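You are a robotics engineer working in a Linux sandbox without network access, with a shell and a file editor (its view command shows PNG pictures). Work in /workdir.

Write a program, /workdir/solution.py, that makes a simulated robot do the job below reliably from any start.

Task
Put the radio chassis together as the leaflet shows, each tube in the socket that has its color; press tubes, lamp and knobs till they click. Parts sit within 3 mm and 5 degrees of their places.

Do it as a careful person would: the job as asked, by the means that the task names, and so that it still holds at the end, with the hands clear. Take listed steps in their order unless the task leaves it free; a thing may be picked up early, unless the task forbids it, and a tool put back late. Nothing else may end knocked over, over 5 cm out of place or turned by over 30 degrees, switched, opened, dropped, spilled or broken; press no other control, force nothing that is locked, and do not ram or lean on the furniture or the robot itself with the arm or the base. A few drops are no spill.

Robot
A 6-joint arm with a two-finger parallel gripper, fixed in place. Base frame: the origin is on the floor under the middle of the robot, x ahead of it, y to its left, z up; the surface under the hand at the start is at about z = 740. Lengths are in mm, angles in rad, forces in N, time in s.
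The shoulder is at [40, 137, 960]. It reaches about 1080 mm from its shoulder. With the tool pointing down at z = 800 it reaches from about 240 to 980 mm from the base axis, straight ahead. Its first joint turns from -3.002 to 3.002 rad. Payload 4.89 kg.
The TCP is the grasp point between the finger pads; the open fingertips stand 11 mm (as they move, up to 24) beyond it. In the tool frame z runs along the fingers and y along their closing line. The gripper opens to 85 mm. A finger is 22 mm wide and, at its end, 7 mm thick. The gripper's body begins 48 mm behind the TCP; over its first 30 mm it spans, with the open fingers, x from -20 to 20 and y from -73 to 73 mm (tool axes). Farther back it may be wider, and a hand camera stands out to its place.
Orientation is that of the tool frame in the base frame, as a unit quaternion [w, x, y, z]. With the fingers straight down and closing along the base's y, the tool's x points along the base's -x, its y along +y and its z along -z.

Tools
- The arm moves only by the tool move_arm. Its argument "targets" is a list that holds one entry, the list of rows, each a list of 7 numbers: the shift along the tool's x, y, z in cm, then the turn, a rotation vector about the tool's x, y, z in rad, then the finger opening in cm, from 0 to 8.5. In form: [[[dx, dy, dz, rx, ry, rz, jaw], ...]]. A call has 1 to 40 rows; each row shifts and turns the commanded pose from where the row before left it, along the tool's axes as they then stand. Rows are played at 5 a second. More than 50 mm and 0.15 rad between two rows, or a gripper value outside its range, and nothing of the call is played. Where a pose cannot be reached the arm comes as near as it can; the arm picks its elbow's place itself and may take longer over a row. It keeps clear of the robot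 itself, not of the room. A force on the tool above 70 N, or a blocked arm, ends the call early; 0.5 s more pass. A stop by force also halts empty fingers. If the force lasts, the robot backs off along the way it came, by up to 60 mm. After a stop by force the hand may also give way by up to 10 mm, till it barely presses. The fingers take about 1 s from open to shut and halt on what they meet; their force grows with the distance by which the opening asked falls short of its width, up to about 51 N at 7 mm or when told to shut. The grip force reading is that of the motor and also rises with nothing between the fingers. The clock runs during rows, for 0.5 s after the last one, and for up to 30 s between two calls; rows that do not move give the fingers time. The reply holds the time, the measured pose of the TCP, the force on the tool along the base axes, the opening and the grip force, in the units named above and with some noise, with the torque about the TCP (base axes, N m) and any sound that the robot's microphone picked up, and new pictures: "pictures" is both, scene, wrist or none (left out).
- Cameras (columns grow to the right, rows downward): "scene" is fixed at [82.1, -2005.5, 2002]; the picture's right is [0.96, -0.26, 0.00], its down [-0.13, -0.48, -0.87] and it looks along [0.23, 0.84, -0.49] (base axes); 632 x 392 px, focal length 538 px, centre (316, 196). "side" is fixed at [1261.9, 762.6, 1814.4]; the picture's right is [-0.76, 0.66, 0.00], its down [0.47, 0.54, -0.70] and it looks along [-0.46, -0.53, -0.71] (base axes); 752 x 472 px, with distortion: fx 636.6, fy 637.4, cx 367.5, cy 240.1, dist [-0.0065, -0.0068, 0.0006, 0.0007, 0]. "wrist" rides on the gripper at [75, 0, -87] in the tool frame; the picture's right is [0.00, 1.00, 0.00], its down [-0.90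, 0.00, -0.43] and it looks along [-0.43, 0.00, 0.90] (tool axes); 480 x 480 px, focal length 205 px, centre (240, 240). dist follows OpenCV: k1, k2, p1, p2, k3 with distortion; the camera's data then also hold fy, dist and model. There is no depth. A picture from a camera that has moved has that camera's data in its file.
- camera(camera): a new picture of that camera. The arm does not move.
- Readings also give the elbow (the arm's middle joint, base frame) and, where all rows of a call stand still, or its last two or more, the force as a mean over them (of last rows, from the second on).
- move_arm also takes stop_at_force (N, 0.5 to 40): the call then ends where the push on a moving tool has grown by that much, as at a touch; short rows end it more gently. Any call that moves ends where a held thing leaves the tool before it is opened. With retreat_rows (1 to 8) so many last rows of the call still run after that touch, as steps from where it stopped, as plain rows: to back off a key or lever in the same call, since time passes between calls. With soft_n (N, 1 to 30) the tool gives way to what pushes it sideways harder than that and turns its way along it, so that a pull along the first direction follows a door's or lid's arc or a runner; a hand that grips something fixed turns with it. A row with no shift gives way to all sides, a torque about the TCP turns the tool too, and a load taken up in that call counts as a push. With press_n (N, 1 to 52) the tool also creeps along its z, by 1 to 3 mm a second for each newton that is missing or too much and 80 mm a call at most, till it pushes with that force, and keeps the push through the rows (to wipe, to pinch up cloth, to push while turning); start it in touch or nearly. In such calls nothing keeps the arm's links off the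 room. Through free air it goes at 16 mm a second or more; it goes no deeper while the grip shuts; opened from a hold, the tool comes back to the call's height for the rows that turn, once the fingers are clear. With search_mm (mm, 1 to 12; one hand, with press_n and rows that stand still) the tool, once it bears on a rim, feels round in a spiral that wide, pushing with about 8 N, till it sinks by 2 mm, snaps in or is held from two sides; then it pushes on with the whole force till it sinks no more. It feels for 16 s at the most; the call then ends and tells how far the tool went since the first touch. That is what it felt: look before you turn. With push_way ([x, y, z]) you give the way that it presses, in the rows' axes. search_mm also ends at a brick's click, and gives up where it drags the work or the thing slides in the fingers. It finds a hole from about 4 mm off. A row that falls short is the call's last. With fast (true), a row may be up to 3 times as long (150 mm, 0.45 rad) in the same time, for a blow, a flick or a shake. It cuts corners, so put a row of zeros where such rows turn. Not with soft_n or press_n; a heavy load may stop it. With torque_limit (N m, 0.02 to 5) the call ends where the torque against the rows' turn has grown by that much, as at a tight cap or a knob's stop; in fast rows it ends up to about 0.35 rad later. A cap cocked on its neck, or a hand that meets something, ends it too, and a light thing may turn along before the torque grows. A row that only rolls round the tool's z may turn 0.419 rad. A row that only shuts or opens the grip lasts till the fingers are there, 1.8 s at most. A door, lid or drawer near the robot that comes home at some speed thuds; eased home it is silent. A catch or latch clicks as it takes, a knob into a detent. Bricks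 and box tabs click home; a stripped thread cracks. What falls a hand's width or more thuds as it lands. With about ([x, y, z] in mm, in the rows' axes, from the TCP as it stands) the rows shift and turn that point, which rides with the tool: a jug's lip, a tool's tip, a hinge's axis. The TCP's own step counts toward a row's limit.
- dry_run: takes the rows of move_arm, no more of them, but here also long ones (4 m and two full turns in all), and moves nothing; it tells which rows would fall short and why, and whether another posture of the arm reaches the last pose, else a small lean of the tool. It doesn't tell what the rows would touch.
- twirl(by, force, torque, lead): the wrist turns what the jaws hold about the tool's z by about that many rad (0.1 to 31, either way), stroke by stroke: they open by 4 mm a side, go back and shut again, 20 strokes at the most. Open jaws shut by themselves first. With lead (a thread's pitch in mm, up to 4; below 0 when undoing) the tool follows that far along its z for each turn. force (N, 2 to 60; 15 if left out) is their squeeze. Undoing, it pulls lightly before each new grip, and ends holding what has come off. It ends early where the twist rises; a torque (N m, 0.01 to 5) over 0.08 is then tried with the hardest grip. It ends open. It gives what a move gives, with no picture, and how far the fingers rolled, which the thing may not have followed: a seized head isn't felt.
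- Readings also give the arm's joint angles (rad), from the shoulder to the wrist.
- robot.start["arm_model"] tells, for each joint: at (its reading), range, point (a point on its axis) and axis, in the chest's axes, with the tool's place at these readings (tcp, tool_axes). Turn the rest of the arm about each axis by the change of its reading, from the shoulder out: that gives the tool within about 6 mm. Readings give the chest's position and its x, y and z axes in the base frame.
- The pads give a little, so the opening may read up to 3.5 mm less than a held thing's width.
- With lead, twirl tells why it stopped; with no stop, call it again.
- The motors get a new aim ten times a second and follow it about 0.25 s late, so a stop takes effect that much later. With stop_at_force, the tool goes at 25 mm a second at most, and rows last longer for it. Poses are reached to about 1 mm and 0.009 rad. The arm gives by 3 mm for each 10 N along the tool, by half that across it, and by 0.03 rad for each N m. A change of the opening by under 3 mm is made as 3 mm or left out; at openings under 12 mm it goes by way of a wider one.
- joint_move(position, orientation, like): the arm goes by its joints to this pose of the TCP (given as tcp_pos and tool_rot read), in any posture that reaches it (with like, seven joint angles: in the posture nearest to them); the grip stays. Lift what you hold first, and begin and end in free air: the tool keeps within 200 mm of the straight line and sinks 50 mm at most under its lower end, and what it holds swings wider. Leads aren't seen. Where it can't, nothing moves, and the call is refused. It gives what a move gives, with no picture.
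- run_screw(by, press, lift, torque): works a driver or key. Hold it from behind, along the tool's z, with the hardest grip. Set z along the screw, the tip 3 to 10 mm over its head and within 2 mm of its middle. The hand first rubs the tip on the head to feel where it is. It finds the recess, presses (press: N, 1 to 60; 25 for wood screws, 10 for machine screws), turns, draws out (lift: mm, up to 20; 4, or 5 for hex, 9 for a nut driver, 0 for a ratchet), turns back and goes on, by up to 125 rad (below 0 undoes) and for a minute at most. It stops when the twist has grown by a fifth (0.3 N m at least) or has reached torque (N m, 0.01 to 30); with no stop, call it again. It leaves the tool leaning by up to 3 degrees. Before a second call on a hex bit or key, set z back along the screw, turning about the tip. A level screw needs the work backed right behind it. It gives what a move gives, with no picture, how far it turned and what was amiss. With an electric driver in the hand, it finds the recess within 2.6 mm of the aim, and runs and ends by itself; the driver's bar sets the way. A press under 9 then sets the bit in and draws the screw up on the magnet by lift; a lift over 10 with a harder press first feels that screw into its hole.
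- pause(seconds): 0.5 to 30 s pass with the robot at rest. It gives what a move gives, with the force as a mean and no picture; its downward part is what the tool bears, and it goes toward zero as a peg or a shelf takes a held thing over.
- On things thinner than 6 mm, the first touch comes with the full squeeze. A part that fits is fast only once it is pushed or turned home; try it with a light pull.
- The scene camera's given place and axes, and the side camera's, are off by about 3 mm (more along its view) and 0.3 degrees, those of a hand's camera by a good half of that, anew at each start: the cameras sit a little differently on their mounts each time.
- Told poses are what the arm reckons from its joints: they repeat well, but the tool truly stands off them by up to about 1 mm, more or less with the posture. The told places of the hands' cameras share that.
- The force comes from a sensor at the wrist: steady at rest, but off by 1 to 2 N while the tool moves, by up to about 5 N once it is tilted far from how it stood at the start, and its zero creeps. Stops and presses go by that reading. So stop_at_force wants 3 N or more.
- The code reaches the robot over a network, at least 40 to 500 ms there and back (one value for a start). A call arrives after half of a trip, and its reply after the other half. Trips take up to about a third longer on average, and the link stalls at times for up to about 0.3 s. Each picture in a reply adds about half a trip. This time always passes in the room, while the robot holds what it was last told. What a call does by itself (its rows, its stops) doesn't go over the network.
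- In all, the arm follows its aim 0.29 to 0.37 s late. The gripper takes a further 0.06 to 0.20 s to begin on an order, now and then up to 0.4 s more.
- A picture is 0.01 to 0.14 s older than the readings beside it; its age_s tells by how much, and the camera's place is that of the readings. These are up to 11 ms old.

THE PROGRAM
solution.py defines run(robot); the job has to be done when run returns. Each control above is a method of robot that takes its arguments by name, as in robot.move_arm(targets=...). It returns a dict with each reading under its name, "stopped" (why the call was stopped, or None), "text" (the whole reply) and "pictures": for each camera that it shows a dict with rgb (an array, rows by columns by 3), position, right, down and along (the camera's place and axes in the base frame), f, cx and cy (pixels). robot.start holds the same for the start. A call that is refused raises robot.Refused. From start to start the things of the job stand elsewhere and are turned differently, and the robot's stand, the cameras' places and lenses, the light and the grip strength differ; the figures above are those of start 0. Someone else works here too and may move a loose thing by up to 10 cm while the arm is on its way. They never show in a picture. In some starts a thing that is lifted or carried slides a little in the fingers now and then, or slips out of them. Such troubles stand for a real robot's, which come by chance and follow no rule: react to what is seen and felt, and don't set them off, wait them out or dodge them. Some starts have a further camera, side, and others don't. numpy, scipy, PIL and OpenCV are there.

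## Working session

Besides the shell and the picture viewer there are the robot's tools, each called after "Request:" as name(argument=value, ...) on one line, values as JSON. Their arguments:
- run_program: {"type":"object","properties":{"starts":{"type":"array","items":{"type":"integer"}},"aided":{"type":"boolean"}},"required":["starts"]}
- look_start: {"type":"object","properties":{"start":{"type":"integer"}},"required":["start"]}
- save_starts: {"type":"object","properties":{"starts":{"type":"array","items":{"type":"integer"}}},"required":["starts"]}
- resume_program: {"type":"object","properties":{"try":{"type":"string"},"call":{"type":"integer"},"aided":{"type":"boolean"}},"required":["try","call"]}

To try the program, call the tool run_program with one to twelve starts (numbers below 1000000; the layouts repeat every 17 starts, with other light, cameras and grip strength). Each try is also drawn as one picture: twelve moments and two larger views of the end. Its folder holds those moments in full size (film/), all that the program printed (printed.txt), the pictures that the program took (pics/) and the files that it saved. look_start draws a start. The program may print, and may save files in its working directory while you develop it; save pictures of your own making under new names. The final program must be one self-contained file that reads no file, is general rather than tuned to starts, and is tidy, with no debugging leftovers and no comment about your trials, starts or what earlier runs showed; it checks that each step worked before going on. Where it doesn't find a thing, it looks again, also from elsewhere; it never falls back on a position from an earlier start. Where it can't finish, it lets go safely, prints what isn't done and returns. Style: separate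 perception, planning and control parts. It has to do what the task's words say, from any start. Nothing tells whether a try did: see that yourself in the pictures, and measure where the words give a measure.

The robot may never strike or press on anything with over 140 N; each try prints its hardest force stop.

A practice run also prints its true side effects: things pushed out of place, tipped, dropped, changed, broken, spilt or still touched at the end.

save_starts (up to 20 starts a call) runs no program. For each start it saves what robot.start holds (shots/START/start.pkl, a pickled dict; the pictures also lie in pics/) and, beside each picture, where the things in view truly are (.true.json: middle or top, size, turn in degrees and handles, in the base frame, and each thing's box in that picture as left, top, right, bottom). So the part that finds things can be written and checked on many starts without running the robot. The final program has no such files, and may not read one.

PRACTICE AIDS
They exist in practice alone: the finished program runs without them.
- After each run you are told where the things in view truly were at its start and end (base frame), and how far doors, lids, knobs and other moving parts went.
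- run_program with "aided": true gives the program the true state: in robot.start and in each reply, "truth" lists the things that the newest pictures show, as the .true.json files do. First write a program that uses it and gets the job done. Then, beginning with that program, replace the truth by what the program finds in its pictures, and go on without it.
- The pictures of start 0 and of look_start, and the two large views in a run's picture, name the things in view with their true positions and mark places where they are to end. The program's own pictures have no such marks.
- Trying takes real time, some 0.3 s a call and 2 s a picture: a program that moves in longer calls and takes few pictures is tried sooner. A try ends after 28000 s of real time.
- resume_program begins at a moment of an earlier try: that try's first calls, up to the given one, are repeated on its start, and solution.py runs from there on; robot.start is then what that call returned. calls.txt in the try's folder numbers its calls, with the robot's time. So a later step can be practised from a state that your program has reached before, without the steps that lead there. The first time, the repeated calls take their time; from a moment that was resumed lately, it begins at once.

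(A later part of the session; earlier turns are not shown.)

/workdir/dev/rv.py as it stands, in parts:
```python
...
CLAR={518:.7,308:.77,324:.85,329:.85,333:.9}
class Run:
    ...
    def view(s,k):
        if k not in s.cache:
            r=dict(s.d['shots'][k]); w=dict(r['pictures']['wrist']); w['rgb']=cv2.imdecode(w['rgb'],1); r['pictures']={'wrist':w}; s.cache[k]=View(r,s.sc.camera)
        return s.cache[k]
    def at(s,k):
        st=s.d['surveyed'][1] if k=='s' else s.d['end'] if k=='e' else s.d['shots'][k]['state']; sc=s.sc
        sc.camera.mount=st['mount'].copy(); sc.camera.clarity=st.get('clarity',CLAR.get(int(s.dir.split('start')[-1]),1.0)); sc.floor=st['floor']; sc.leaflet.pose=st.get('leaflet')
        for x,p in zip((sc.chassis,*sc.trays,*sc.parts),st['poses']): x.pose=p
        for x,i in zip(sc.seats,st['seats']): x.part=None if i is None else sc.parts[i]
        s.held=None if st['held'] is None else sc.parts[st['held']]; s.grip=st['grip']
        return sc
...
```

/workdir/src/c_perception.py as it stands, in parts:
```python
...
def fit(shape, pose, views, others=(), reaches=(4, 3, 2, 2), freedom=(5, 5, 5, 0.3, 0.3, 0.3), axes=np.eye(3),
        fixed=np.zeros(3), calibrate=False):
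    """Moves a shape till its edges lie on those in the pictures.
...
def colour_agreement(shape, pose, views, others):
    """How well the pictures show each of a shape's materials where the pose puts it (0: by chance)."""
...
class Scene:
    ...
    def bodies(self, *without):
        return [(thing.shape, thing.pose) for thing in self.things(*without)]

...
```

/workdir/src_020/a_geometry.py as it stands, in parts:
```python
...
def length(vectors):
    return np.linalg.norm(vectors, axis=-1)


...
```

Request:
run_program(starts=[518,11,2019,2015], aided=false)

```text
start 518: the program ran to its end; ended at 1645 s after 418 calls; force stops 0; side effects: none; picture: runs/023_start518/film.png
truly, at the start (base frame, mm): radio chassis middle [847.0, -3.0, 785.0], turned -92.0 degrees; tube shield middle [590.0, 378.0, 775.0], turned -44.0 degrees; coil can middle [743.0, -344.0, 776.0], turned -72.0 degrees; tube shield middle [558.0, 169.0, 772.0], turned -109.0 degrees; coil can middle [534.0, -462.0, 754.0], turned -179.0 degrees; filter capacitor middle [665.0, 207.0, 779.0], turned -90.0 degrees; radio speaker middle [736.0, -247.0, 788.0], turned -90.0 degrees; dial plate middle [660.0, -305.0, 760.0], turned -90.0 degrees; gold radio tube middle [665.0, 285.0, 785.0], turned -90.0 degrees; red radio tube middle [797.0, 240.0, 755.0], turned 7.0 degrees; green radio tube middle [602.0, 235.0, 759.0], turned -92.0 degrees; white radio tube middle [842.0, 323.0, 758.0], turned 179.0 degrees; black radio tube middle [865.0, 431.0, 759.0], turned -148.0 degrees; dial lamp middle [549.0, 276.0, 749.0], turned -120.0 degrees; small radio knob middle [575.0, -362.0, 755.0], turned -107.0 degrees; large tuning knob middle [668.0, -178.0, 752.0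], turned 18.0 degrees
truly, at the end (base frame, mm): radio chassis middle [847.0, -3.0, 785.0], turned -92.0 degrees; tube shield middle [852.0, -4.0, 809.0], turned -79.0 degrees; coil can middle [849.0, -65.0, 810.0], turned -2.0 degrees; tube shield middle [855.0, 115.0, 809.0], turned -109.0 degrees; coil can middle [852.0, 56.0, 810.0], turned 88.0 degrees; filter capacitor middle [911.0, 45.0, 813.0], turned -103.0 degrees; radio speaker middle [793.0, 96.0, 821.0], turned -92.0 degrees; dial plate middle [788.0, -48.0, 816.0], turned -92.0 degrees; gold radio tube middle [855.0, 115.0, 821.0], turned -99.0 degrees; red radio tube middle [851.0, -5.0, 821.0], turned -114.0 degrees; green radio tube middle [848.0, -125.0, 815.0], turned -163.0 degrees; white radio tube middle [913.0, 113.0, 825.0], turned -18.0 degrees; black radio tube middle [909.0, -23.0, 827.0], turned 47.0 degrees; dial lamp middle [791.0, -13.0, 795.0], turned 118.0 degrees; small radio knob middle [781.0, -117.0, 829.0], turned -25.0 degrees; large tuning knob middle [783.0, -55.0, 829.0], turned 85.0 degrees
coil can: it is no longer where it was
black tube: the arm stopped on its way
speaker: the arm stopped on its way
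not done: []
calls 418 views 156 t 1645 cpu 111 mem 548

start 11: the program ran to its end; ended at 1458 s after 387 calls; force stops 0; side effects: none; picture: runs/023_start11/film.png
truly, at the start (base frame, mm): radio chassis middle [799.0, -212.0, 785.0], turned -86.0 degrees; tube shield middle [517.0, 167.0, 775.0], turned 89.0 degrees; coil can middle [628.0, -677.0, 754.0], turned -139.0 degrees; tube shield middle [510.0, 21.0, 775.0], turned 75.0 degrees; coil can middle [682.0, -595.0, 776.0], turned -90.0 degrees; filter capacitor middle [580.0, -21.0, 779.0], turned -133.0 degrees; radio speaker middle [574.0, -317.0, 757.0], turned 4.0 degrees; dial plate middle [610.0, -505.0, 760.0], turned -90.0 degrees; gold radio tube middle [615.0, 85.0, 785.0], turned -90.0 degrees; red radio tube middle [749.0, 57.0, 754.0], turned 67.0 degrees; green radio tube middle [746.0, 167.0, 753.0], turned -136.0 degrees; white radio tube middle [685.0, 85.0, 789.0], turned -90.0 degrees; black radio tube middle [615.0, 163.0, 791.0], turned -90.0 degrees; dial lamp middle [509.0, 102.0, 753.0], turned -32.0 degrees; small radio knob middle [500.0, -608.0, 754.0], turned -43.0 degrees; large tuning knob middle [521.0, -435.0, 755.0], turned -99.0 degrees
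truly, at the end (base frame, mm): radio chassis middle [799.0, -212.0, 785.0], turned -86.0 degrees; tube shield middle [794.0, -95.0, 809.0], turned 62.0 degrees; coil can middle [799.0, -154.0, 810.0], turned 4.0 degrees; tube shield middle [803.0, -214.0, 809.0], turned 62.0 degrees; coil can middle [807.0, -274.0, 810.0], turned 4.0 degrees; filter capacitor middle [858.0, -159.0, 813.0], turned -143.0 degrees; radio speaker middle [735.0, -119.0, 821.0], turned -86.0 degrees; dial plate middle [744.0, -263.0, 816.0], turned -86.0 degrees; gold radio tube middle [795.0, -94.0, 821.0], turned -106.0 degrees; red radio tube middle [803.0, -214.0, 821.0], turned -160.0 degrees; green radio tube middle [811.0, -334.0, 815.0], turned -119.0 degrees; white radio tube middle [853.0, -91.0, 825.0], turned -105.0 degrees; black radio tube middle [862.0, -226.0, 827.0], turned -116.0 degrees; dial lamp middle [744.0, -228.0, 795.0], turned -109.0 degrees; small radio knob middle [734.0, -193.0, 829.0], turned -77.0 degrees; large tuning knob middle [739.0, -270.0, 829.0], turned -34.0 degrees
large knob: the fingers did not meet it rightly
not done: []
calls 387 views 144 t 1458 cpu 113 mem 548

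start 2019: the program ran to its end; ended at 1380 s after 383 calls; force stops 0; side effects: none; picture: runs/023_start2019/film.png
truly, at the start (base frame, mm): radio chassis middle [887.0, -13.0, 785.0], turned -93.0 degrees; tube shield middle [606.0, 401.0, 772.0], turned -159.0 degrees; coil can middle [853.0, -383.0, 754.0], turned -3.0 degrees; tube shield middle [649.0, 242.0, 775.0], turned -80.0 degrees; coil can middle [749.0, -427.0, 776.0], turned -177.0 degrees; filter capacitor middle [657.0, 334.0, 779.0], turned 169.0 degrees; radio speaker middle [783.0, -254.0, 788.0], turned -89.0 degrees; dial plate middle [708.0, -314.0, 760.0], turned -89.0 degrees; gold radio tube middle [786.0, 285.0, 785.0], turned 130.0 degrees; red radio tube middle [785.0, 363.0, 785.0], turned -90.0 degrees; green radio tube middle [848.0, 255.0, 754.0], turned 59.0 degrees; white radio tube middle [854.0, 339.0, 758.0], turned -4.0 degrees; black radio tube middle [715.0, 363.0, 791.0], turned -90.0 degrees; dial lamp middle [589.0, 179.0, 747.0], turned 167.0 degrees; small radio knob middle [657.0, -425.0, 755.0], turned -152.0 degrees; large tuning knob middle [614.0, -264.0, 755.0], turned 107.0 degrees
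truly, at the end (base frame, mm): radio chassis middle [887.0, -13.0, 785.0], turned -93.0 degrees; tube shield middle [896.0, 105.0, 809.0], turned 176.0 degrees; coil can middle [894.0, 45.0, 810.0], turned 87.0 degrees; tube shield middle [892.0, -15.0, 809.0], turned -93.0 degrees; coil can middle [888.0, -75.0, 810.0], turned -93.0 degrees; filter capacitor middle [951.0, 34.0, 813.0], turned 33.0 degrees; radio speaker middle [834.0, 87.0, 821.0], turned -93.0 degrees; dial plate middle [826.0, -56.0, 816.0], turned -93.0 degrees; gold radio tube middle [896.0, 105.0, 821.0], turned 114.0 degrees; red radio tube middle [891.0, -15.0, 821.0], turned -143.0 degrees; green radio tube middle [886.0, -135.0, 815.0], turned 153.0 degrees; white radio tube middle [954.0, 102.0, 825.0], turned 118.0 degrees; black radio tube middle [948.0, -34.0, 827.0], turned 135.0 degrees; dial lamp middle [831.0, -23.0, 795.0], turned 146.0 degrees; small radio knob middle [819.0, -126.0, 829.0], turned -89.0 degrees; large tuning knob middle [822.0, -64.0, 829.0], turned -172.0 degrees
not done: []
calls 383 views 129 t 1380 cpu 111 mem 542

start 2015: the program ran to its end; ended at 1400 s after 370 calls; force stops 0; side effects: none; picture: runs/023_start2015/film.png
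truly, at the start (base frame, mm): radio chassis middle [939.0, -58.0, 785.0], turned -87.0 degrees; tube shield middle [688.0, 347.0, 775.0], turned 157.0 degrees; coil can middle [832.0, -383.0, 776.0], turned -90.0 degrees; tube shield middle [690.0, 160.0, 775.0], turned -90.0 degrees; coil can middle [832.0, -445.0, 776.0], turned -90.0 degrees; filter capacitor middle [801.0, 179.0, 779.0], turned -147.0 degrees; radio speaker middle [836.0, -297.0, 788.0], turned -90.0 degrees; dial plate middle [760.0, -355.0, 760.0], turned -90.0 degrees; gold radio tube middle [898.0, 315.0, 755.0], turned 18.0 degrees; red radio tube middle [942.0, 131.0, 755.0], turned 144.0 degrees; green radio tube middle [929.0, 194.0, 753.0], turned 127.0 degrees; white radio tube middle [835.0, 235.0, 789.0], turned -90.0 degrees; black radio tube middle [765.0, 313.0, 791.0], turned -90.0 degrees; dial lamp middle [669.0, 212.0, 753.0], turned 46.0 degrees; small radio knob middle [656.0, -465.0, 755.0], turned -7.0 degrees; large tuning knob middle [646.0, -346.0, 753.0], turned -103.0 degrees
truly, at the end (base frame, mm): radio chassis middle [939.0, -58.0, 785.0], turned -87.0 degrees; tube shield middle [936.0, 59.0, 809.0], turned 30.0 degrees; coil can middle [940.0, 0.0, 810.0], turned 3.0 degrees; tube shield middle [942.0, -60.0, 809.0], turned -98.0 degrees; coil can middle [946.0, -120.0, 810.0], turned 3.0 degrees; filter capacitor middle [998.0, -4.0, 813.0], turned -152.0 degrees; radio speaker middle [876.0, 36.0, 821.0], turned -87.0 degrees; dial plate middle [884.0, -108.0, 816.0], turned -87.0 degrees; gold radio tube middle [936.0, 60.0, 821.0], turned -145.0 degrees; red radio tube middle [943.0, -60.0, 821.0], turned -105.0 degrees; green radio tube middle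 [950.0, -180.0, 815.0], turned 89.0 degrees; white radio tube middle [994.0, 63.0, 825.0], turned -100.0 degrees; black radio tube middle [1002.0, -73.0, 827.0], turned -122.0 degrees; small radio knob middle [883.0, -178.0, 829.0], turned 19.0 degrees; large tuning knob middle [879.0, -116.0, 829.0], turned -109.0 degrees; small radio knob middle [875.0, -38.0, 829.0], turned 169.0 degrees
gold tube: it is no longer where it was
not done: []
calls 370 views 133 t 1400 cpu 115 mem 543
```

```bash
cd /workdir && cp -r src src_023 && python dev/lg.py 023 | cut -c1-500; for f in runs/023*/log.txt; do grep -B1 "  TIP" $f | grep -v "^--" | awk -v f=${f:5:13} '/#/{s=($0~/snap/)?"CLICK":"silent"} /TIP/{print f, s, $0}'; done | cut -c1-120;  f=runs/023_start11/log.txt; n=$(grep -n "TROUBLE" $f | head -1 | cut -d: -f1); sed -n "$((n-12)),$((n+20))p" $f | grep -v "^    view" | cut -c1-200
```

```text
== 11 L11 seated 16 30 views, mount [ 1.06 0.58 -1.25] floor 741.4 clarity 0.68
 coil:1>0S coil:31>60 felt-black felt-white green:28>60 felt-green red:27>60S lamp:2>0S lamp:57>30 speaker:58>26S felt-small !!large knob: the fingers did not meet it rightly
 <large knob 1.18> felt-large
== 2015 L9 seated 16 30 views, mount [-1.01 1.36 -0.63] floor 741.0 clarity 0.80
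 green:1>1S green:58>30 red:31>60 gold:57>30 !!gold tube: it is no longer where it was
 <gold tube 0.91> gold:57>30 felt-gold lamp:1>0S lamp:60>30 felt-lamp felt-small
== 2019 L13 seated 16 30 views, mount [0.92 2.52 2.14] floor 741.4 clarity 0.75
 coil:3>0S coil:46>45 felt-coil white:46>45 green:9>1S green:58>30 lamp:2>0S lamp:62>30 felt-lamp
== 518 L8 seated 16 30 views, mount [ 0.57 1.82 -0.99] floor 741.1 clarity 0.71
 felt-capacitor coil:30>60S !!coil can: it is no longer where it was
 <coil can 1.07> coil:15>75S black:47>45 !!black tube: the arm stopped on its way
 <black tube 0.88> black:47>45 white:47>45 felt-white green:15>75S red:27>60S lamp:56>45 felt-lamp !!speaker: the arm stopped on its way
 <speaker 0.86>
023_start11/l CLICK   TIP black tube [-0.31  0.38 -1.46] F [-3.25  1.89 21.25]
023_start11/l CLICK   TIP white tube [ 0.95 -0.72 -1.19] F [-1.79 -0.07 20.87]
023_start11/l CLICK   TIP lamp [ 0.47 -0.36 -2.1 ] F [-1.83  0.92 29.83]
023_start11/l CLICK   TIP large knob [-0.27 -0.29 -3.07] F [-5.19  0.53 22.17]
023_start11/l CLICK   TIP small knob [ 0.13 -0.25 -3.08] F [-3.21  3.89 29.94]
023_start2015 CLICK   TIP black tube [-0.25 -0.53 -0.52] F [-3.14  0.71 19.05]
023_start2015 CLICK   TIP green tube [-0.59 -0.39 -1.52] F [-1.52 -0.83 20.51]
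023_start2015 CLICK   TIP red tube [-0.12 -0.19 -1.08] F [-1.6  -0.52 19.67]
023_start2015 CLICK   TIP gold tube [-0.35 -0.79 -0.9 ] F [-1.75 -1.56 20.52]
023_start2015 CLICK   TIP small knob [ 0.13  0.67 -2.76] F [-2.4  -0.45 20.84]
023_start2015 CLICK   TIP large knob [ 0.22  0.4  -2.78] F [-2.2   0.98 35.3 ]
023_start2015 CLICK   TIP small knob [-0.45 -0.17 -2.65] F [-0.71  0.34 20.02]
023_start2019 CLICK   TIP black tube [-0.16 -0.53 -0.97] F [-1.   -0.07 18.88]
023_start2019 CLICK   TIP white tube [-0.09  0.14 -0.14] F [-2.86 -0.86 20.04]
023_start2019 CLICK   TIP red tube [ 0.09 -0.09 -1.22] F [-1.34 -0.45 20.45]
023_start2019 CLICK   TIP gold tube [-0.15 -0.15 -1.2 ] F [-3.85  1.74 20.62]
023_start2019 CLICK   TIP lamp [ 1.37 -0.39 -1.81] F [-0.6   0.91 20.72]
023_start2019 CLICK   TIP small knob [ 0.53 -0.06 -2.69] F [-0.62  0.08 20.81]
023_start2019 CLICK   TIP large knob [-0.3  -0.22 -2.71] F [-3.16 -0.08 21.16]
023_start2019 CLICK   TIP small knob [-0.1  -0.4  -2.71] F [-2.16  1.18 21.32]
023_start518/ CLICK   TIP white tube [ 0.84 -0.12 -1.45] F [-1.95 -1.05 19.82]
023_start518/ CLICK   TIP red tube [-0.4   0.15 -1.47] F [-5.24  0.86 22.93]
023_start518/ CLICK   TIP lamp [-0.   -0.46 -2.11] F [-0.27  0.71 23.26]
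023_start518/ CLICK   TIP small knob [-0.31 -0.32 -3.08] F [-3.12  0.61 22.46]
023_start518/ CLICK   TIP large knob [ 0.15 -0.47 -3.26] F [-3.82 -0.15 29.57]
023_start518/ CLICK   TIP small knob [ 0.69  0.38 -2.95] F [-0.45  0.96 28.58]
  track large knob True 0.98 n108 foot [ 0.2  0.2 -0.2] deg [ 0.4  0.1 -0. ]
PLAN large knob [ 520.6 -434.7  754.5] tilt 0.4 az -78 yaw 0.9 lean 0>0 seat cost 0.3 open 48 w 32
    #321 t1238 [ 509.8 -434.3  880. ] e[ 0.   0.  -0.2] r0.002 F[-0.36 -0.11 -0.06] w47.7 g0.0  
    #322 t1244 [ 521.  -435.2  818.6] e[ 0.3 -0.1 -0.6] r0.006 F[-0.66 -0.66  0.41] w47.7 g0.1 pictures 
  watch large knob [0.22]
  track large knob True 0.66 n185 foot [-0.1 -0.3  0. ] deg [-0.4 -0.1  0. ]
    #323 t1249 [ 520.9 -435.   773.8] e[ 0.4 -0.1 -0.4] r0.009 F[-0.39 -0.16  0.17] w47.7 g0.1 stop_at_force 
    #324 t1251 [ 520.9 -435.   773.8] e[ 0.4 -0.1 -0.4] r0.009 F[-0.43 -0.19  0.21] w0.0 g36.0  
    #325 t1253 [ 520.9 -435.   773.8] e[ 0.4 -0.1 -0.4] r0.009 F[-0.44 -0.13  0.22] w48.0 g0.0  
    #326 t1255 [ 520.9 -435.   819. ] e[ 0.4 -0.1 -0.2] r0.009 F[-0.61 -0.48 -0.29] w48.0 g0.1  
TROUBLE large knob: the fingers did not meet it rightly
    #327 t1260 [ 521.4 -435.5  911.8] e[ 0.9 -0.6  0.4] r0.009 F[-0.67 -0.36 -0.1 ] w48.0 g0.0 stop_at_force 
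    #328 t1262 [ 519.8 -424.5  880.7] e[ 0.6 -0.1  0.4] r0.007 F[ 0.01 -0.72  0.54] w48.0 g0.0 pictures 
    #329 t1268 [ 510.4 -434.   880.2] e[ 0.6  0.4 -0.1] r0.007 F[-0.72 -0.31 -0.16] w48.0 g0.1 pictures 
  track large knob False 0.17 n124 foot [-0.5 -0.1 -0.2] deg [ 0. -0. -0.]
    #330 t1274 [ 520.4 -437.9  905.5] e[ 0.2 -0.1 -0.4] r0.007 F[-0.4  -0.24  0.2 ] w48.0 g0.1 pictures 
    #331 t1279 [ 491.7 -445.4  902.5] e[-0.1 -0.1 -0.1] r0.006 F[-0.72 -0.2   0.54] w48.0 g0.0 pictures 
    #332 t1284 [ 518.3 -433.1  905.7] e[-0.  -0.1 -0.2] r0.005 F[-0.86 -0.19  0.  ] w48.0 g0.1 pictures 
    #333 t1289 [ 528.7 -405.8  902.6] e[-0.3 -0.2  0. ] r0.003 F[-0.38 -0.62 -0.2 ] w48.0 g0.0 pictures 
    #334 t1294 [ 523.6 -433.8  906.2] e[0.3 0.5 0.3] r0.008 F[-0.75 -0.22 -0.01] w48.0 g0.1 pictures 
  found large knob 1.18 [ 548.3 -495.7  753.8] tilt 0.1 az 9 yaw 0.3
  track large knob True 0.92 n259 foot [-0.1 -0.1  0.1] deg [-0.2  0.4  0. ]
    #335 t1301 [ 549.2 -504.3  879.5] e[ 0.4 -0.3 -0.4] r0.004 F[-0.69 -0.49 -0.16] w48.0 g0.2 pictures 
```

View /workdir/runs/023_start11/film.png

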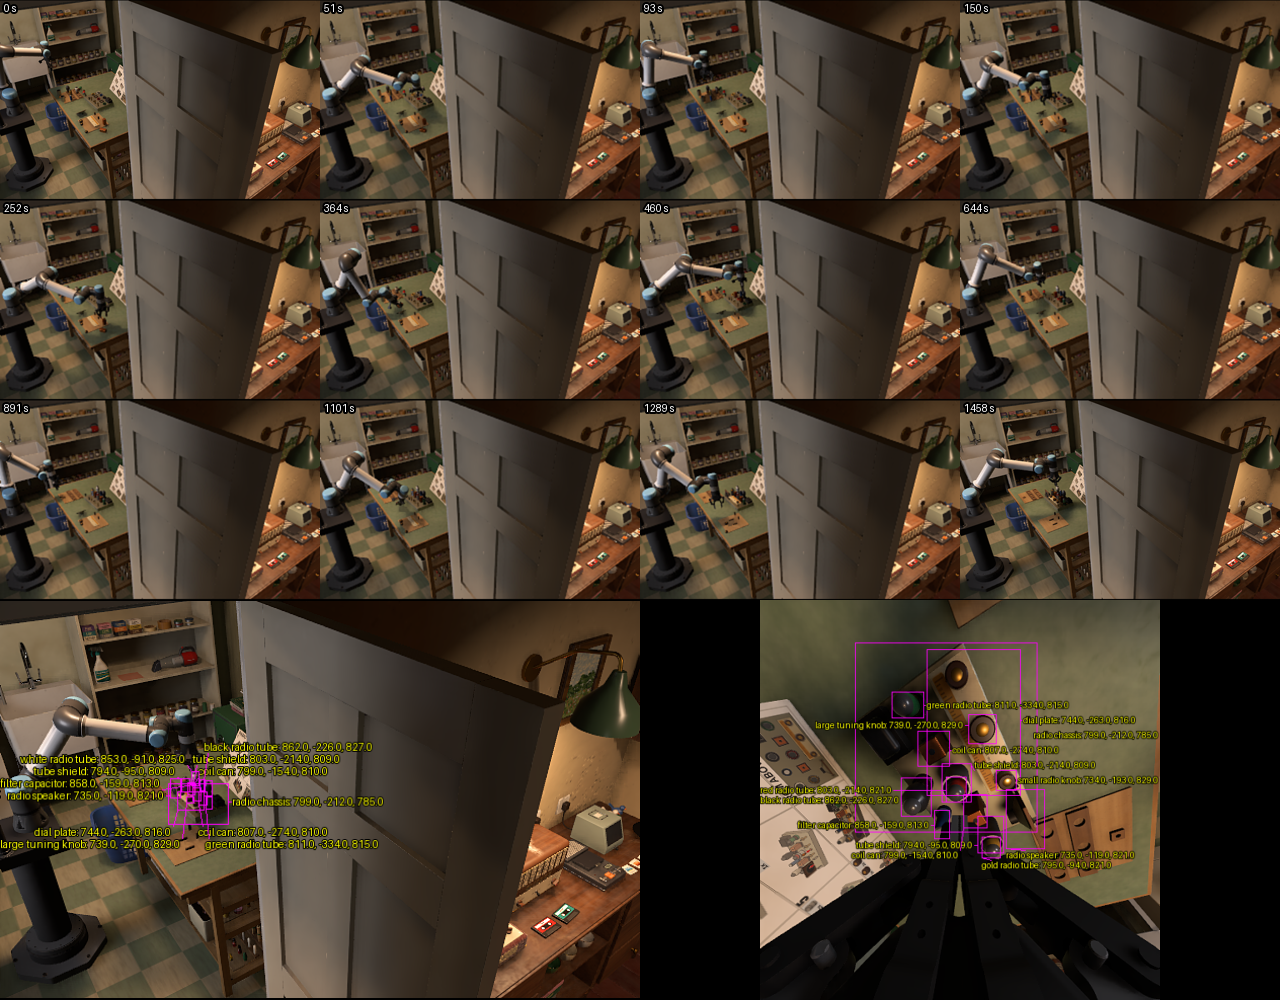

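```bash
cd /workdir/dev && cat > t70.py <<'EOF'
"""support in the last picture before a grip"""
from rv import *
import re
CLAR.update({205:.98,209:.98,213:.93,309:.97,306:.98})
out=[]
for d in sorted(glob.glob('/workdir/runs/01[3-9]*_start*/views.pkl')+glob.glob('/workdir/runs/02*_start*/views.pkl')):
    try: r=Run(d.split('/')[-2])
    except Exception: continue
    L=open(r.dir+'/log.txt').read().split('\n')
    for i,l in enumerate(L):
        if l.startswith('PLAN'):
            nxt=L[i+1:i+14]; vs=[int(x.split()[1]) for x in nxt if x.startswith('    view')]
            if not vs: continue
            name=l[5:l.index('[')].strip(); c=np.array(l[l.index('[')+1:l.index(']')].split(),float); k=vs[0]; sc=r.at(k)
            p=min([p for p in sc.parts if p.name==name and p.pose is not None],key=lambda p:length(p.middle-c))
            s=p.shape.radius; v=r.view(k); m=fit(p.shape,p.pose,[v],sc.bodies(p),(3,2),(1.5,)*3+(2/s,)*3); col=colour_agreement(p.shape,m.pose,[v],sc.bodies(p)); r.cache.clear()
            tr=[x for x in nxt if x.startswith('TROUBLE')]
            out.append((round(float(m.support),2),round(float(col),2),int(m.count),name,r.dir[-13:],k,tr[0][8:60] if tr else ''))
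out.sort(); print(len(out))
for o in out[:42]: print(o)
EOF
time python t70.py
```

```text
571
(0.03, -1.27, 51, 'small knob', '/020_start522', 127, 'small knob: it is no longer where it was')
(0.04, -1.35, 86, 'coil can', '/023_start518', 43, 'coil can: it is no longer where it was')
(0.05, -1.28, 51, 'small knob', '/015_start333', 395, 'small knob: it is no longer where it was')
(0.05, -1.23, 95, 'gold tube', '023_start2015', 72, 'gold tube: it is no longer where it was')
(0.17, 1.14, 104, 'shield', '/019_start413', 189, 'shield: the fingers met something')
(0.22, -1.1, 62, 'large knob', 's/023_start11', 123, 'large knob: the fingers did not meet it rightly')
(0.24, 1.81, 96, 'shield', '/019_start413', 192, 'shield: the fingers did not meet it rightly')
(0.25, 1.2, 104, 'shield', '/019_start413', 186, 'shield: the fingers met something')
(0.38, 0.9, 90, 'green tube', 's/023_start11', 65, '')
(0.39, 1.75, 94, 'black tube', '/013_start209', 55, '')
(0.4, 0.6, 107, 'shield', '/019_start424', 207, '')
(0.42, 1.7, 74, 'black tube', '/020_start518', 61, '')
(0.44, 1.85, 72, 'red tube', '/019_start419', 183, '')
(0.45, 1.19, 104, 'shield', '/020_start518', 229, 'green tube: there is no free way')
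(0.46, 1.42, 75, 'black tube', '/023_start518', 72, '')
(0.48, 0.78, 106, 'shield', '/020_start522', 84, '')
(0.48, 1.37, 104, 'shield', '/020_start518', 193, 'green tube: there is no free way')
(0.48, 2.07, 92, 'black tube', '/019_start413', 83, '')
(0.48, 2.42, 60, 'lamp', '/019_start419', 220, '')
(0.49, 1.88, 69, 'black tube', '/014_start308', 67, '')
(0.49, 2.17, 64, 'black tube', '/014_start309', 54, '')
(0.49, 2.66, 51, 'lamp', '/019_start424', 225, '')
(0.5, 0.14, 104, 'shield', '/015_start333', 338, '')
(0.51, 1.71, 74, 'black tube', '/023_start518', 64, 'black tube: the arm stopped on its way')
(0.51, 2.33, 43, 'small knob', '/015_start337', 333, '')
(0.52, 0.32, 104, 'shield', '/020_start518', 265, 'green tube: it cannot be made out in the fingers')
(0.52, 1.69, 87, 'green tube', '/013_start212', 95, '')
(0.53, 0.98, 90, 'green tube', '/019_start419', 156, '')
(0.53, 1.72, 79, 'black tube', '/019_start419', 98, '')
(0.53, 1.76, 93, 'red tube', '/019_start424', 150, '')
(0.53, 1.77, 70, 'black tube', '/019_start417', 84, 'black tube: practice drop')
(0.53, 1.89, 99, 'red tube', '/019_start424', 142, '')
(0.54, 1.6, 92, 'green tube', '023_start2019', 69, '')
(0.54, 1.76, 69, 'black tube', '023_start2015', 47, '')
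(0.54, 2.18, 92, 'green tube', '023_start2019', 65, '')
(0.54, 2.4, 67, 'black tube', 's/023_start11', 55, '')
(0.55, 0.37, 104, 'shield', '/019_start419', 205, '')
(0.55, 1.13, 50, 'black tube', '023_start2019', 55, '')
(0.55, 1.13, 90, 'green tube', '/015_start329', 162, '')
(0.55, 1.95, 50, 'small knob', '/019_start417', 244, 'small knob: practice drop')
(0.55, 2.01, 68, 'black tube', '/015_start324', 107, 'black tube: practice drop')
(0.55, 2.12, 69, 'black tube', '/020_start513', 71, '')
real	0m29.115s
user	0m26.377s
sys	0m1.274s
```

```bash
cd /workdir && ls && wc -l src/*.py && cat src/e_control.py
```

```text
build.py
dev
m0.png
m1.png
m2.png
pics
runs
shots
solution.py
src
src_014
src_015
src_019
src_020
src_020pre
src_023
start0
summ.py
v.png
v2.png
   294 src/a_geometry.py
   341 src/b_models.py
   678 src/c_perception.py
   386 src/d_planning.py
   466 src/e_control.py
    61 src/z_dev.py
  2226 total
# ======================================================================================
# Control
# ======================================================================================

ATTEMPTS = 8
PRESSES = 3
ON_RIM = 3.5
GIVE = 0.33  # mm per N along the tool


class Trouble(Exception):
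    """A step didn't work."""


class Arm:
    """Turns poses into the robot's calls, and keeps track of the pose that the robot is told to hold."""

    def __init__(self, robot):
        self.robot, self.reply = robot, robot.start
        self.aim, self.opening, self.clicks = self.pose, FULL_OPENING, 0

    @property
    def pose(self):
        return read_pose(self.reply)

    @property
    def force(self):
        return np.array(self.reply.get('mean force', self.reply['contact_force']))

    @property
    def width(self):
        return self.reply['gripper_width']

    def follow(self, poses, rest=2, **options):
        """Moves through the poses and rests for some rows. False if the robot stopped short."""
        poses = np.array([self.aim, *poses, *[poses[-1]] * rest])
        steps = inverse(poses[:-1]) @ poses[1:]
        rows = np.c_[steps[:, :3, 3] / 10, rotation_vector(steps), np.full(len(steps), self.opening / 10)]
        for chunk in np.array_split(rows, -(-len(rows) // 40)):
            self.reply = self.robot.move_arm(targets=[chunk.tolist()], **options)
            self.clicks += 'snap' in self.reply['text']
            trace(self, poses[-1], options)  # dev
            if self.reply['stopped'] or 'out of reach' in self.reply['text']:
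                self.aim = self.pose
                return False
        self.aim = poses[-1]
        return True

    def slide(self, goal, step=10.0, **options):
        """Moves straight to a pose near by, in rows of this length."""
        offset, twist = goal[:3, 3] - self.aim[:3, 3], rotation_vector(goal @ inverse(self.aim))
        t = np.linspace(0, 1, 2 + int(max(length(offset) / step, length(twist) / 0.06)))[1:, None]
        return self.follow(moved(turn(t * twist) @ frame(self.aim[:3, :3]), self.aim[:3, 3] + t * offset), **options)

    def settle(self, share=0.5):
        """Brings the reckoned aim nearer to the measured pose; for use at rest in free air."""
        pose = self.pose
        self.aim = moved(turned(self.aim, share * rotation_vector(pose @ inverse(self.aim)), self.aim[:3, 3]),
                         share * (pose[:3, 3] - self.aim[:3, 3]))

    def set_fingers(self, opening):
        self.opening = min(opening, FULL_OPENING)
        self.follow([self.aim])

    def feel_for_hole(self, force):
        """Lets the robot feel round for the hole under a part that bears on its rim."""
        self.follow([self.aim], press_n=force, search_mm=4, push_way=(-self.aim[2, :3]).tolist())
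        self.aim = self.pose

    def press_till_click(self, free_force, limit, lowest):
        """Pushes down ever harder, till a click is heard, the force is at its limit or the tool at its lowest.

        The arm strays sideways as it gives, which would cock the part, so each step makes up for that.
        """
        clicks, start = self.clicks, self.pose[:3, 3]
        for force in (*np.arange(14, limit, 7), limit):
            push = self.force - free_force
            if self.clicks > clicks or self.pose[2, 3] < lowest:
                break
            sideways = np.clip(start - self.pose[:3, 3] + GIVE / 2 * push, -1.2, 1.2) * (1, 1, 0)
            down = max(GIVE * (force - push[2]), 1.2)
            if force > push[2] + 1 and not self.slide(moved(self.aim, sideways - down * UP), 1.5):
                break

    def unload(self, free_force):
        """Eases off till the tool barely presses."""
        for _ in range(3):
            push = (self.force - free_force)[2]
            if push > 4:
                self.slide(moved(self.aim, max(GIVE * (push - 1), 1.2) * UP), 4)


class Assembly:
    """Does the job: looks round, then fills the leaflet's seats in turn and checks each."""

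    def __init__(self, robot):
        self.arm = Arm(robot)
        self.scene = Scene(robot.start)
        self.planner = Planner(self.scene, robot.start)
        self.held = self.grip = self.taken_from = None

    # ---- Moving and looking

    def route_to(self, goal):
        return self.planner.route(self.arm.aim, goal, self.arm.width, self.held, self.grip)

    def go(self, goal, **options):
        """Moves to a pose, over everything that is known."""
        route = self.route_to(goal)
        if route is None:
            raise Trouble('there is no free way')
        if not self.arm.follow(route, rest=3, **options):
            raise Trouble('the arm stopped on its way')
        self.arm.settle()

    def rise(self):
        """Lifts the hand clear by feel; where that is stopped, with the wrist straightening on the way."""
        arm, kinematics, height = self.arm, self.planner.kinematics, self.scene.floor + 170
        if not arm.slide(self.planner.raised(arm.aim, height), 5, stop_at_force=10):
            goal = self.planner.raised(kinematics.upright(arm.aim), height)
            arm.follow(kinematics.between(arm.aim, goal), stop_at_force=10)

    def view_from(self, pose):
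        self.go(pose, pictures='wrist')
        return self.last_view()

    def last_view(self):
        view = View(self.arm.reply, self.scene.camera)
        if self.held:
            self.held.pose = view.tool @ inverse(self.grip)
        keep(self, view)  # dev
        return view

    def look_from(self, poses):
        """Pictures from those of the poses that there is a free way to."""
        views = [self.view_from(pose) for pose in poses if pose is not None and self.route_to(pose) is not None]
        if not views:
            raise Trouble('there is no free place to look from')
        return views

    def look_round(self, point, headings, slants, distance):
        """Pictures of a point from several sides; the headings count from the robot's line of sight."""
        bearing = np.arctan2(*(point - self.planner.kinematics.base)[1::-1])
        roll = self.planner.kinematics.solve(self.arm.aim)[0][3]
        return self.look_from([self.planner.viewpoint(point, bearing + heading, slant, distance)
                               for heading, slant in zip(sorted(headings, reverse=roll < 0), cycle(slants))])

    def survey(self):
        """Finds the chassis, the trays and the parts."""
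        scene, views = self.scene, []
        for height, spacing in ((270, 220), (205, 150)):
            views += self.look_from(self.planner.overview(height, spacing))
            scene.camera.learn_light(views)
            if scene.find_anywhere(scene.chassis, views):
                break
        else:
            raise Trouble('the chassis is not to be seen')
        views += self.look_round(scene.chassis.middle, (-2.4, -1.5, -0.8, 0, 0.8, 1.5, 2.4), (0.3, 0.9), 250)
        scene.calibrate(views)
        scene.find_leaflet(views)
        volume = scene.volume(scene.trays, views, *TABLE_AREA, 40)
        for tray in scene.trays:
            with suppress(Trouble):
                if not scene.find_fixture(tray, volume, views):
                    self.search(tray)
                views += self.look_round(tray.middle + 20 * UP, np.linspace(-2.6, 2.6, 7), (0.35, 0.6), 275)
        if not scene.find_parts(views):
            views += self.look_from(self.planner.overview(205, 150))
            scene.find_parts(views)
        for tray in scene.things(scene.chassis, *scene.parts):
            tray.pose = scene.fit_tray(tray, tray.pose, views).pose

    def search(self, thing):
        """Looks for a thing round the place where it was last, and then all over the table. Returns the pictures."""
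        scene, views = self.scene, []
        if thing in scene.parts:
            thing.lose()
        place = thing.lost_at if thing.pose is None else thing.middle
        if place is not None:
            place, reach = np.array([*place[:2], scene.floor + 25]), 135 + thing.shape.radius
            views = self.look_round(place, (-2.2, -1.1, 0, 1.1, 2.2), (0.35, 0.55), 230 + thing.shape.radius / 2)
            movable = [part for part in scene.things(thing, scene.chassis, *scene.trays) if not part.clicked]
            displaced = scene.drop_doubted(movable, views)
            found = scene.find_again(thing, views, [place], reach)
            for part in displaced:
                scene.find_again(part, views, [part.lost_at], 100 + part.shape.radius)
            if found:
                return views
        views += self.look_round(scene.chassis.middle, (-2.6, -1.6, -0.5, 0.5, 1.6, 2.6), (0.1, 0.45), 260)
        views += self.look_from(self.planner.overview(225, 150))
        if not scene.find_anywhere(thing, views):
            raise Trouble(f'the {thing.name} is not to be seen')
        return views

    def inspect(self, part):
        """Takes a fresh look at a part and its neighbours, and finds what has moved. Returns the pictures."""
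        scene = self.scene
        views = [] if part.pose is None else self.look_round(part.middle, (-0.7, 0.7), (0.45,), 200)
        if not (views and scene.track(part, views, 2.5)):
            earlier = scene.nearest_views(self.search(part), part.middle, 5)
            views = self.look_round(part.middle, (-0.7, 0.7), (0.3,), 200)
            if scene.doubts(part, views) or not scene.track(part, earlier + views):
                part.lose()
                raise Trouble('it cannot be made out')
        for thing in [thing for thing in scene.things(part, *scene.seated_parts()) if scene.doubts(thing, views)]:
            self.search(thing)
        return views

    def find_dot(self, can, views):
        """Settles which end of a can has the dot, looking at its ends if need be."""
        for sign in (1, -1):
            if self.scene.turn_dot_up(can, views):
                return
            heading = np.arctan2(*(-sign * can.pose[1::-1, 2]))
            views = self.look_from([self.planner.viewpoint(can.middle, heading, 0.7, 200)])
        if not self.scene.turn_dot_up(can, views):
            raise Trouble('its dot is not to be seen')

    # ---- Handling

    def take(self, part, transfer, views):
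        """Grips a part and lifts it."""
        arm, scene, planned = self.arm, self.scene, part.pose
        arm.set_fingers(transfer.pick.opening)
        view = self.view_from(backed_off(transfer.pick.tool))
        if scene.doubts(part, [view]):
            raise Trouble('it is no longer where it was')
        scene.track(part, views + [view])
        tool = part.spun_like(part.pose, planned) @ inverse(planned) @ transfer.pick.tool
        if length((tool - transfer.pick.tool)[:3, 3]) > 3:
            raise Trouble('it has shifted')
        tool = backed_off(tool, -part.sink)
        if not arm.slide(tool, 2.5, stop_at_force=6):
            if length((arm.pose - tool)[:3, 3]) > 2.5:
                part.shunned.append(tool)
                arm.slide(backed_off(tool))
                raise Trouble('the fingers met something')
            arm.slide(backed_off(arm.aim, 1.2))
        grip = inverse(part.pose) @ tool @ shift(*(apply(inverse(tool), arm.pose[:3, 3]) * (1, 0, 1)))
        arm.set_fingers(0)
        if not -4.5 < arm.width - transfer.width < 2.5:
            part.shunned.append(tool)
            arm.set_fingers(max(transfer.pick.opening, arm.width + 6))
            arm.slide(backed_off(tool))
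            raise Trouble('the fingers did not meet it rightly')
        self.held, self.grip = part, grip
        part.clicked, part.presses, part.failures = False, 0, -1
        self.taken_from = replace(transfer, place=transfer.pick, target=part.pose, seat=None)
        if not arm.slide(moved(arm.aim, self.planner.lift(part, tool, transfer.width)), 7, rest=0):
            raise Trouble('the lift was stopped')

    def still_holds(self):
        return self.arm.width > max(self.taken_from.width - 7, 1)

    def line_up(self, transfer):
        """Holds the part over its target, by pictures of both. Returns the stance at the target."""
        scene, part, seat, stance = self.scene, self.held, transfer.seat, transfer.place
        for _ in range(5):
            view = self.view_from(moved(stance.tool, ((seat.depth if seat else 0) + HOVER) * UP))
            if not self.still_holds():
                raise Trouble('it slipped out of the fingers')
            grip = scene.track_held(part, self.grip, view, self.taken_from.pick.tool)
            if grip is None:
                raise Trouble('it cannot be made out in the fingers')
            self.grip, part.pose = grip, view.tool @ inverse(grip)
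            if seat and not scene.track_chassis(view):
                self.search(scene.chassis)
            target = scene.seat_pose(seat) if seat else transfer.target
            previous, stance = stance.tool, self.planner.corrected(stance, part, grip, transfer.width, target, seat)
            if stance.tool is None:
                raise Trouble('it has slid too far in the fingers')
            if alike(previous, stance.tool, 2.5, 0.04):
                return stance
        raise Trouble('it keeps shifting in the fingers')

    def insert(self, tool, seat):
        """Lowers the held part into its seat, and presses it as hard as the grip bears. True if it went in."""
        arm = self.arm

        def height():
            return arm.pose[2, 3] - tool[2, 3]

        arm.slide(moved(tool, (seat.depth + HOVER) * UP))
        free_force, clicks = arm.force, arm.clicks
        arm.slide(moved(tool, -10 * UP), 1.5, stop_at_force=5)
        report(f'  TOUCH {seat.name} {arm.pose[:3, 3] - tool[:3, 3]}')  # dev
        if height() > ON_RIM and arm.clicks == clicks and self.still_holds() and not any(seat.nudges):
            arm.feel_for_hole(10)
            report(f'  FELT {seat.name} {arm.pose[:3, 3] - tool[:3, 3]}')  # dev
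        inside = height() < np.clip(seat.depth - 3, ON_RIM, 6.5)
        if seat.clicks and inside and arm.clicks == clicks and self.still_holds():
            arm.press_till_click(free_force, 0.45 * arm.reply['gripper_force'], arm.pose[2, 3] - 4)
        report(f'  PRESSED {seat.name} {arm.pose[:3, 3] - tool[:3, 3]} clicks {arm.clicks - clicks} F {arm.force - free_force}')  # dev
        arm.unload(free_force)
        return inside or arm.clicks > clicks

    def press_home(self, part):
        """Presses on a part that stands in its seat with the shut fingertips. True if it clicks."""
        arm, stance, clicks = self.arm, self.planner.pressing(part), self.arm.clicks
        if stance.tool is None:
            raise Trouble('there is no room to press it')
        self.go(self.planner.raised(arm.aim, stance.tool[2, 3] + HOVER))
        arm.set_fingers(0)
        self.go(moved(stance.tool, 8 * UP))
        free_force = arm.force
        arm.slide(moved(stance.tool, -5 * UP), 1.5, stop_at_force=5)
        arm.press_till_click(free_force, 52, stance.tool[2, 3] - 7)
        report(f'  TIP {part.name} {arm.pose[:3, 3] - stance.tool[:3, 3]} F {arm.force - free_force}')  # dev
        arm.slide(moved(stance.tool, 25 * UP), 5)
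        arm.settle(1.0)
        return arm.clicks > clicks

    def let_go(self, opening):
        """Opens the fingers, draws them back and takes a picture."""
        arm, part = self.arm, self.held
        part.pose, self.held = arm.pose @ inverse(self.grip), None
        arm.set_fingers(max(opening, 14))
        arm.slide(backed_off(arm.aim), 8, pictures='wrist')
        arm.settle(1.0)

    def put_down(self, stance):
        """Lowers the held part till it rests, and lets go."""
        self.arm.slide(moved(stance.tool, -11 * UP), 1.3, stop_at_force=4)
        report(f'  DOWN {self.arm.pose[:3, 3] - stance.tool[:3, 3]}')  # dev
        self.let_go(stance.opening)

    def put_in(self, transfer):
        """Puts the held part into its seat, checks that it sits there, and sees that it has clicked."""
        arm, scene, part, seat = self.arm, self.scene, self.held, transfer.seat
        clicks = arm.clicks
        for nudge in seat.nudges:
            stance = self.line_up(transfer)
            if self.insert(moved(stance.tool, nudge * scene.chassis.pose[:3, 1]), seat):
                break
            transfer = replace(transfer, place=stance)
            arm.slide(moved(arm.aim, (stance.tool[2, 3] + seat.depth + HOVER - arm.aim[2, 3]) * UP), 4)
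        else:
            raise Trouble('it does not go in')
        self.let_go(stance.opening)
        part.pose, part.clicked = part.spun_like(scene.seat_pose(seat), part.pose), arm.clicks > clicks
        views = [self.last_view()]
        if not (scene.track(part, views) and scene.is_seated(part, seat)):
            views = self.inspect(part)
        if part.name == 'coil can':
            scene.turn_dot_up(part, views)
        if not scene.is_seated(part, seat):
            raise Trouble('it does not sit in its place')
        self.secure(part, seat)

    def secure(self, part, seat):
        """Presses a part that stands in its seat home if need be, and counts the seat as filled."""
        scene = self.scene
        report(f'  SEATED {part.name} {change(part, scene.seat_pose(seat), part.pose, scene.chassis.pose)}')  # dev
        part.pose = part.spun_like(scene.seat_pose(seat), part.pose)
        if seat.clicks and not part.clicked:
            part.presses += 1
            part.clicked = self.press_home(part)
            if not part.clicked and part.presses < PRESSES:
                raise Trouble('it does not click')
        seat.part = part

    def set_aside(self, part):
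        """Lays a part on the free table, after those of its neighbours that leave no room for the fingers."""
        for _ in range(4):
            views = self.inspect(part)
            taken, transfer = self.planner.clearing(part) or (part, None)
            if transfer is None:
                raise Trouble('there is no way to take it')
            plan_note(taken, transfer)  # dev
            self.scene.free_seat_of(taken)
            self.take(taken, transfer, views)
            self.put_down(self.line_up(transfer))
            if taken is part:
                return

    def clear_deck(self, seat):
        """Lays aside a part that has fallen on the chassis and isn't for this seat. False if there is none."""
        for part in self.scene.loose_parts():
            if part.name != seat.name and part.failures < 3 and self.scene.is_stray(part):
                part.failures += 1
                self.set_aside(part)
                return True
        return False

    def fill(self, seat):
        """Brings a part to a seat, by way of the table if it has to be taken anew."""
        scene = self.scene
        part = self.planner.part_for(seat)
        part.failures += 1
        for _ in range(5):
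            views = self.inspect(part)
            if seat not in scene.open_seats():
                raise Trouble('an earlier step has come undone')
            if part.name == 'coil can':
                self.find_dot(part, views)
            if scene.is_seated(part, seat):
                return self.secure(part, seat)
            transfer = self.planner.next_transfer(part, seat)
            if transfer is None:
                if part.failures < 2 and not scene.is_stray(part):
                    raise Trouble('it is hemmed in')
                return self.set_aside(part)
            plan_note(part, transfer)  # dev
            self.take(part, transfer, views)
            if transfer.seat:
                return self.put_in(transfer)
            self.put_down(self.line_up(transfer))
        raise Trouble('it cannot be brought into a fitting pose')

    def recover(self):
        """After trouble: puts down what is held, lifts the hand, and looks for what has slipped out of it."""
        arm, part = self.arm, self.held
        if part and self.still_holds():
            for transfer in (self.planner.way_to_table(part, self.grip, self.taken_from.width), self.taken_from):
                if transfer and self.held and self.still_holds():
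                    with suppress(Trouble):
                        self.go(moved(transfer.place.tool, 25 * UP))
                        self.put_down(transfer.place)
        if self.held and self.still_holds():
            self.put_down(Stance(0, moved(arm.aim, -200 * UP), arm.width + 10))
        if self.held:
            part.pose, self.held = arm.pose @ inverse(self.grip), None
            part.lose()
        self.rise()
        if part and part.pose is None:
            arm.set_fingers(FULL_OPENING)
            self.search(part)

    # ---- The job

    def next_seat(self):
        """The farthest empty seat of the first unfinished step. One that gave trouble twice waits for the others."""
        return min(self.scene.open_seats(), key=lambda seat: (seat.failures // 2, -seat.place[0]), default=None)

    def check_result(self):
        """Looks at the chassis with the hand clear, and frees the seats whose parts don't sit in them."""
        views = self.look_round(self.scene.chassis.middle, (-1.4, 0, 1.4), (0.35,), 290)
        self.scene.drop_doubted(self.scene.seated_parts(), views)

    def work(self):
        self.survey()
        dump(self)  # dev
        while (seat := self.next_seat()) and seat.failures < ATTEMPTS:
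            try:
                if not self.clear_deck(seat):
                    self.fill(seat)
                if self.next_seat() is None:
                    self.check_result()
            except Trouble as trouble:
                print(f'{seat.name}: {trouble}')
                report(f'TROUBLE {seat.name}: {trouble}')  # dev
                with suppress(Trouble):
                    self.recover()
            seat.failures += 1


def run(robot):
    assembly = Assembly(robot)
    try:
        assembly.work()
    except (Trouble, robot.Refused) as trouble:
        print('The job is given up:', trouble)
        with suppress(Trouble, robot.Refused):
            assembly.recover()
    missing = [seat.name for seat in assembly.scene.seats if not seat.done]
    print('Not done: ' + ', '.join(missing) if missing else 'The radio is put together.')
```

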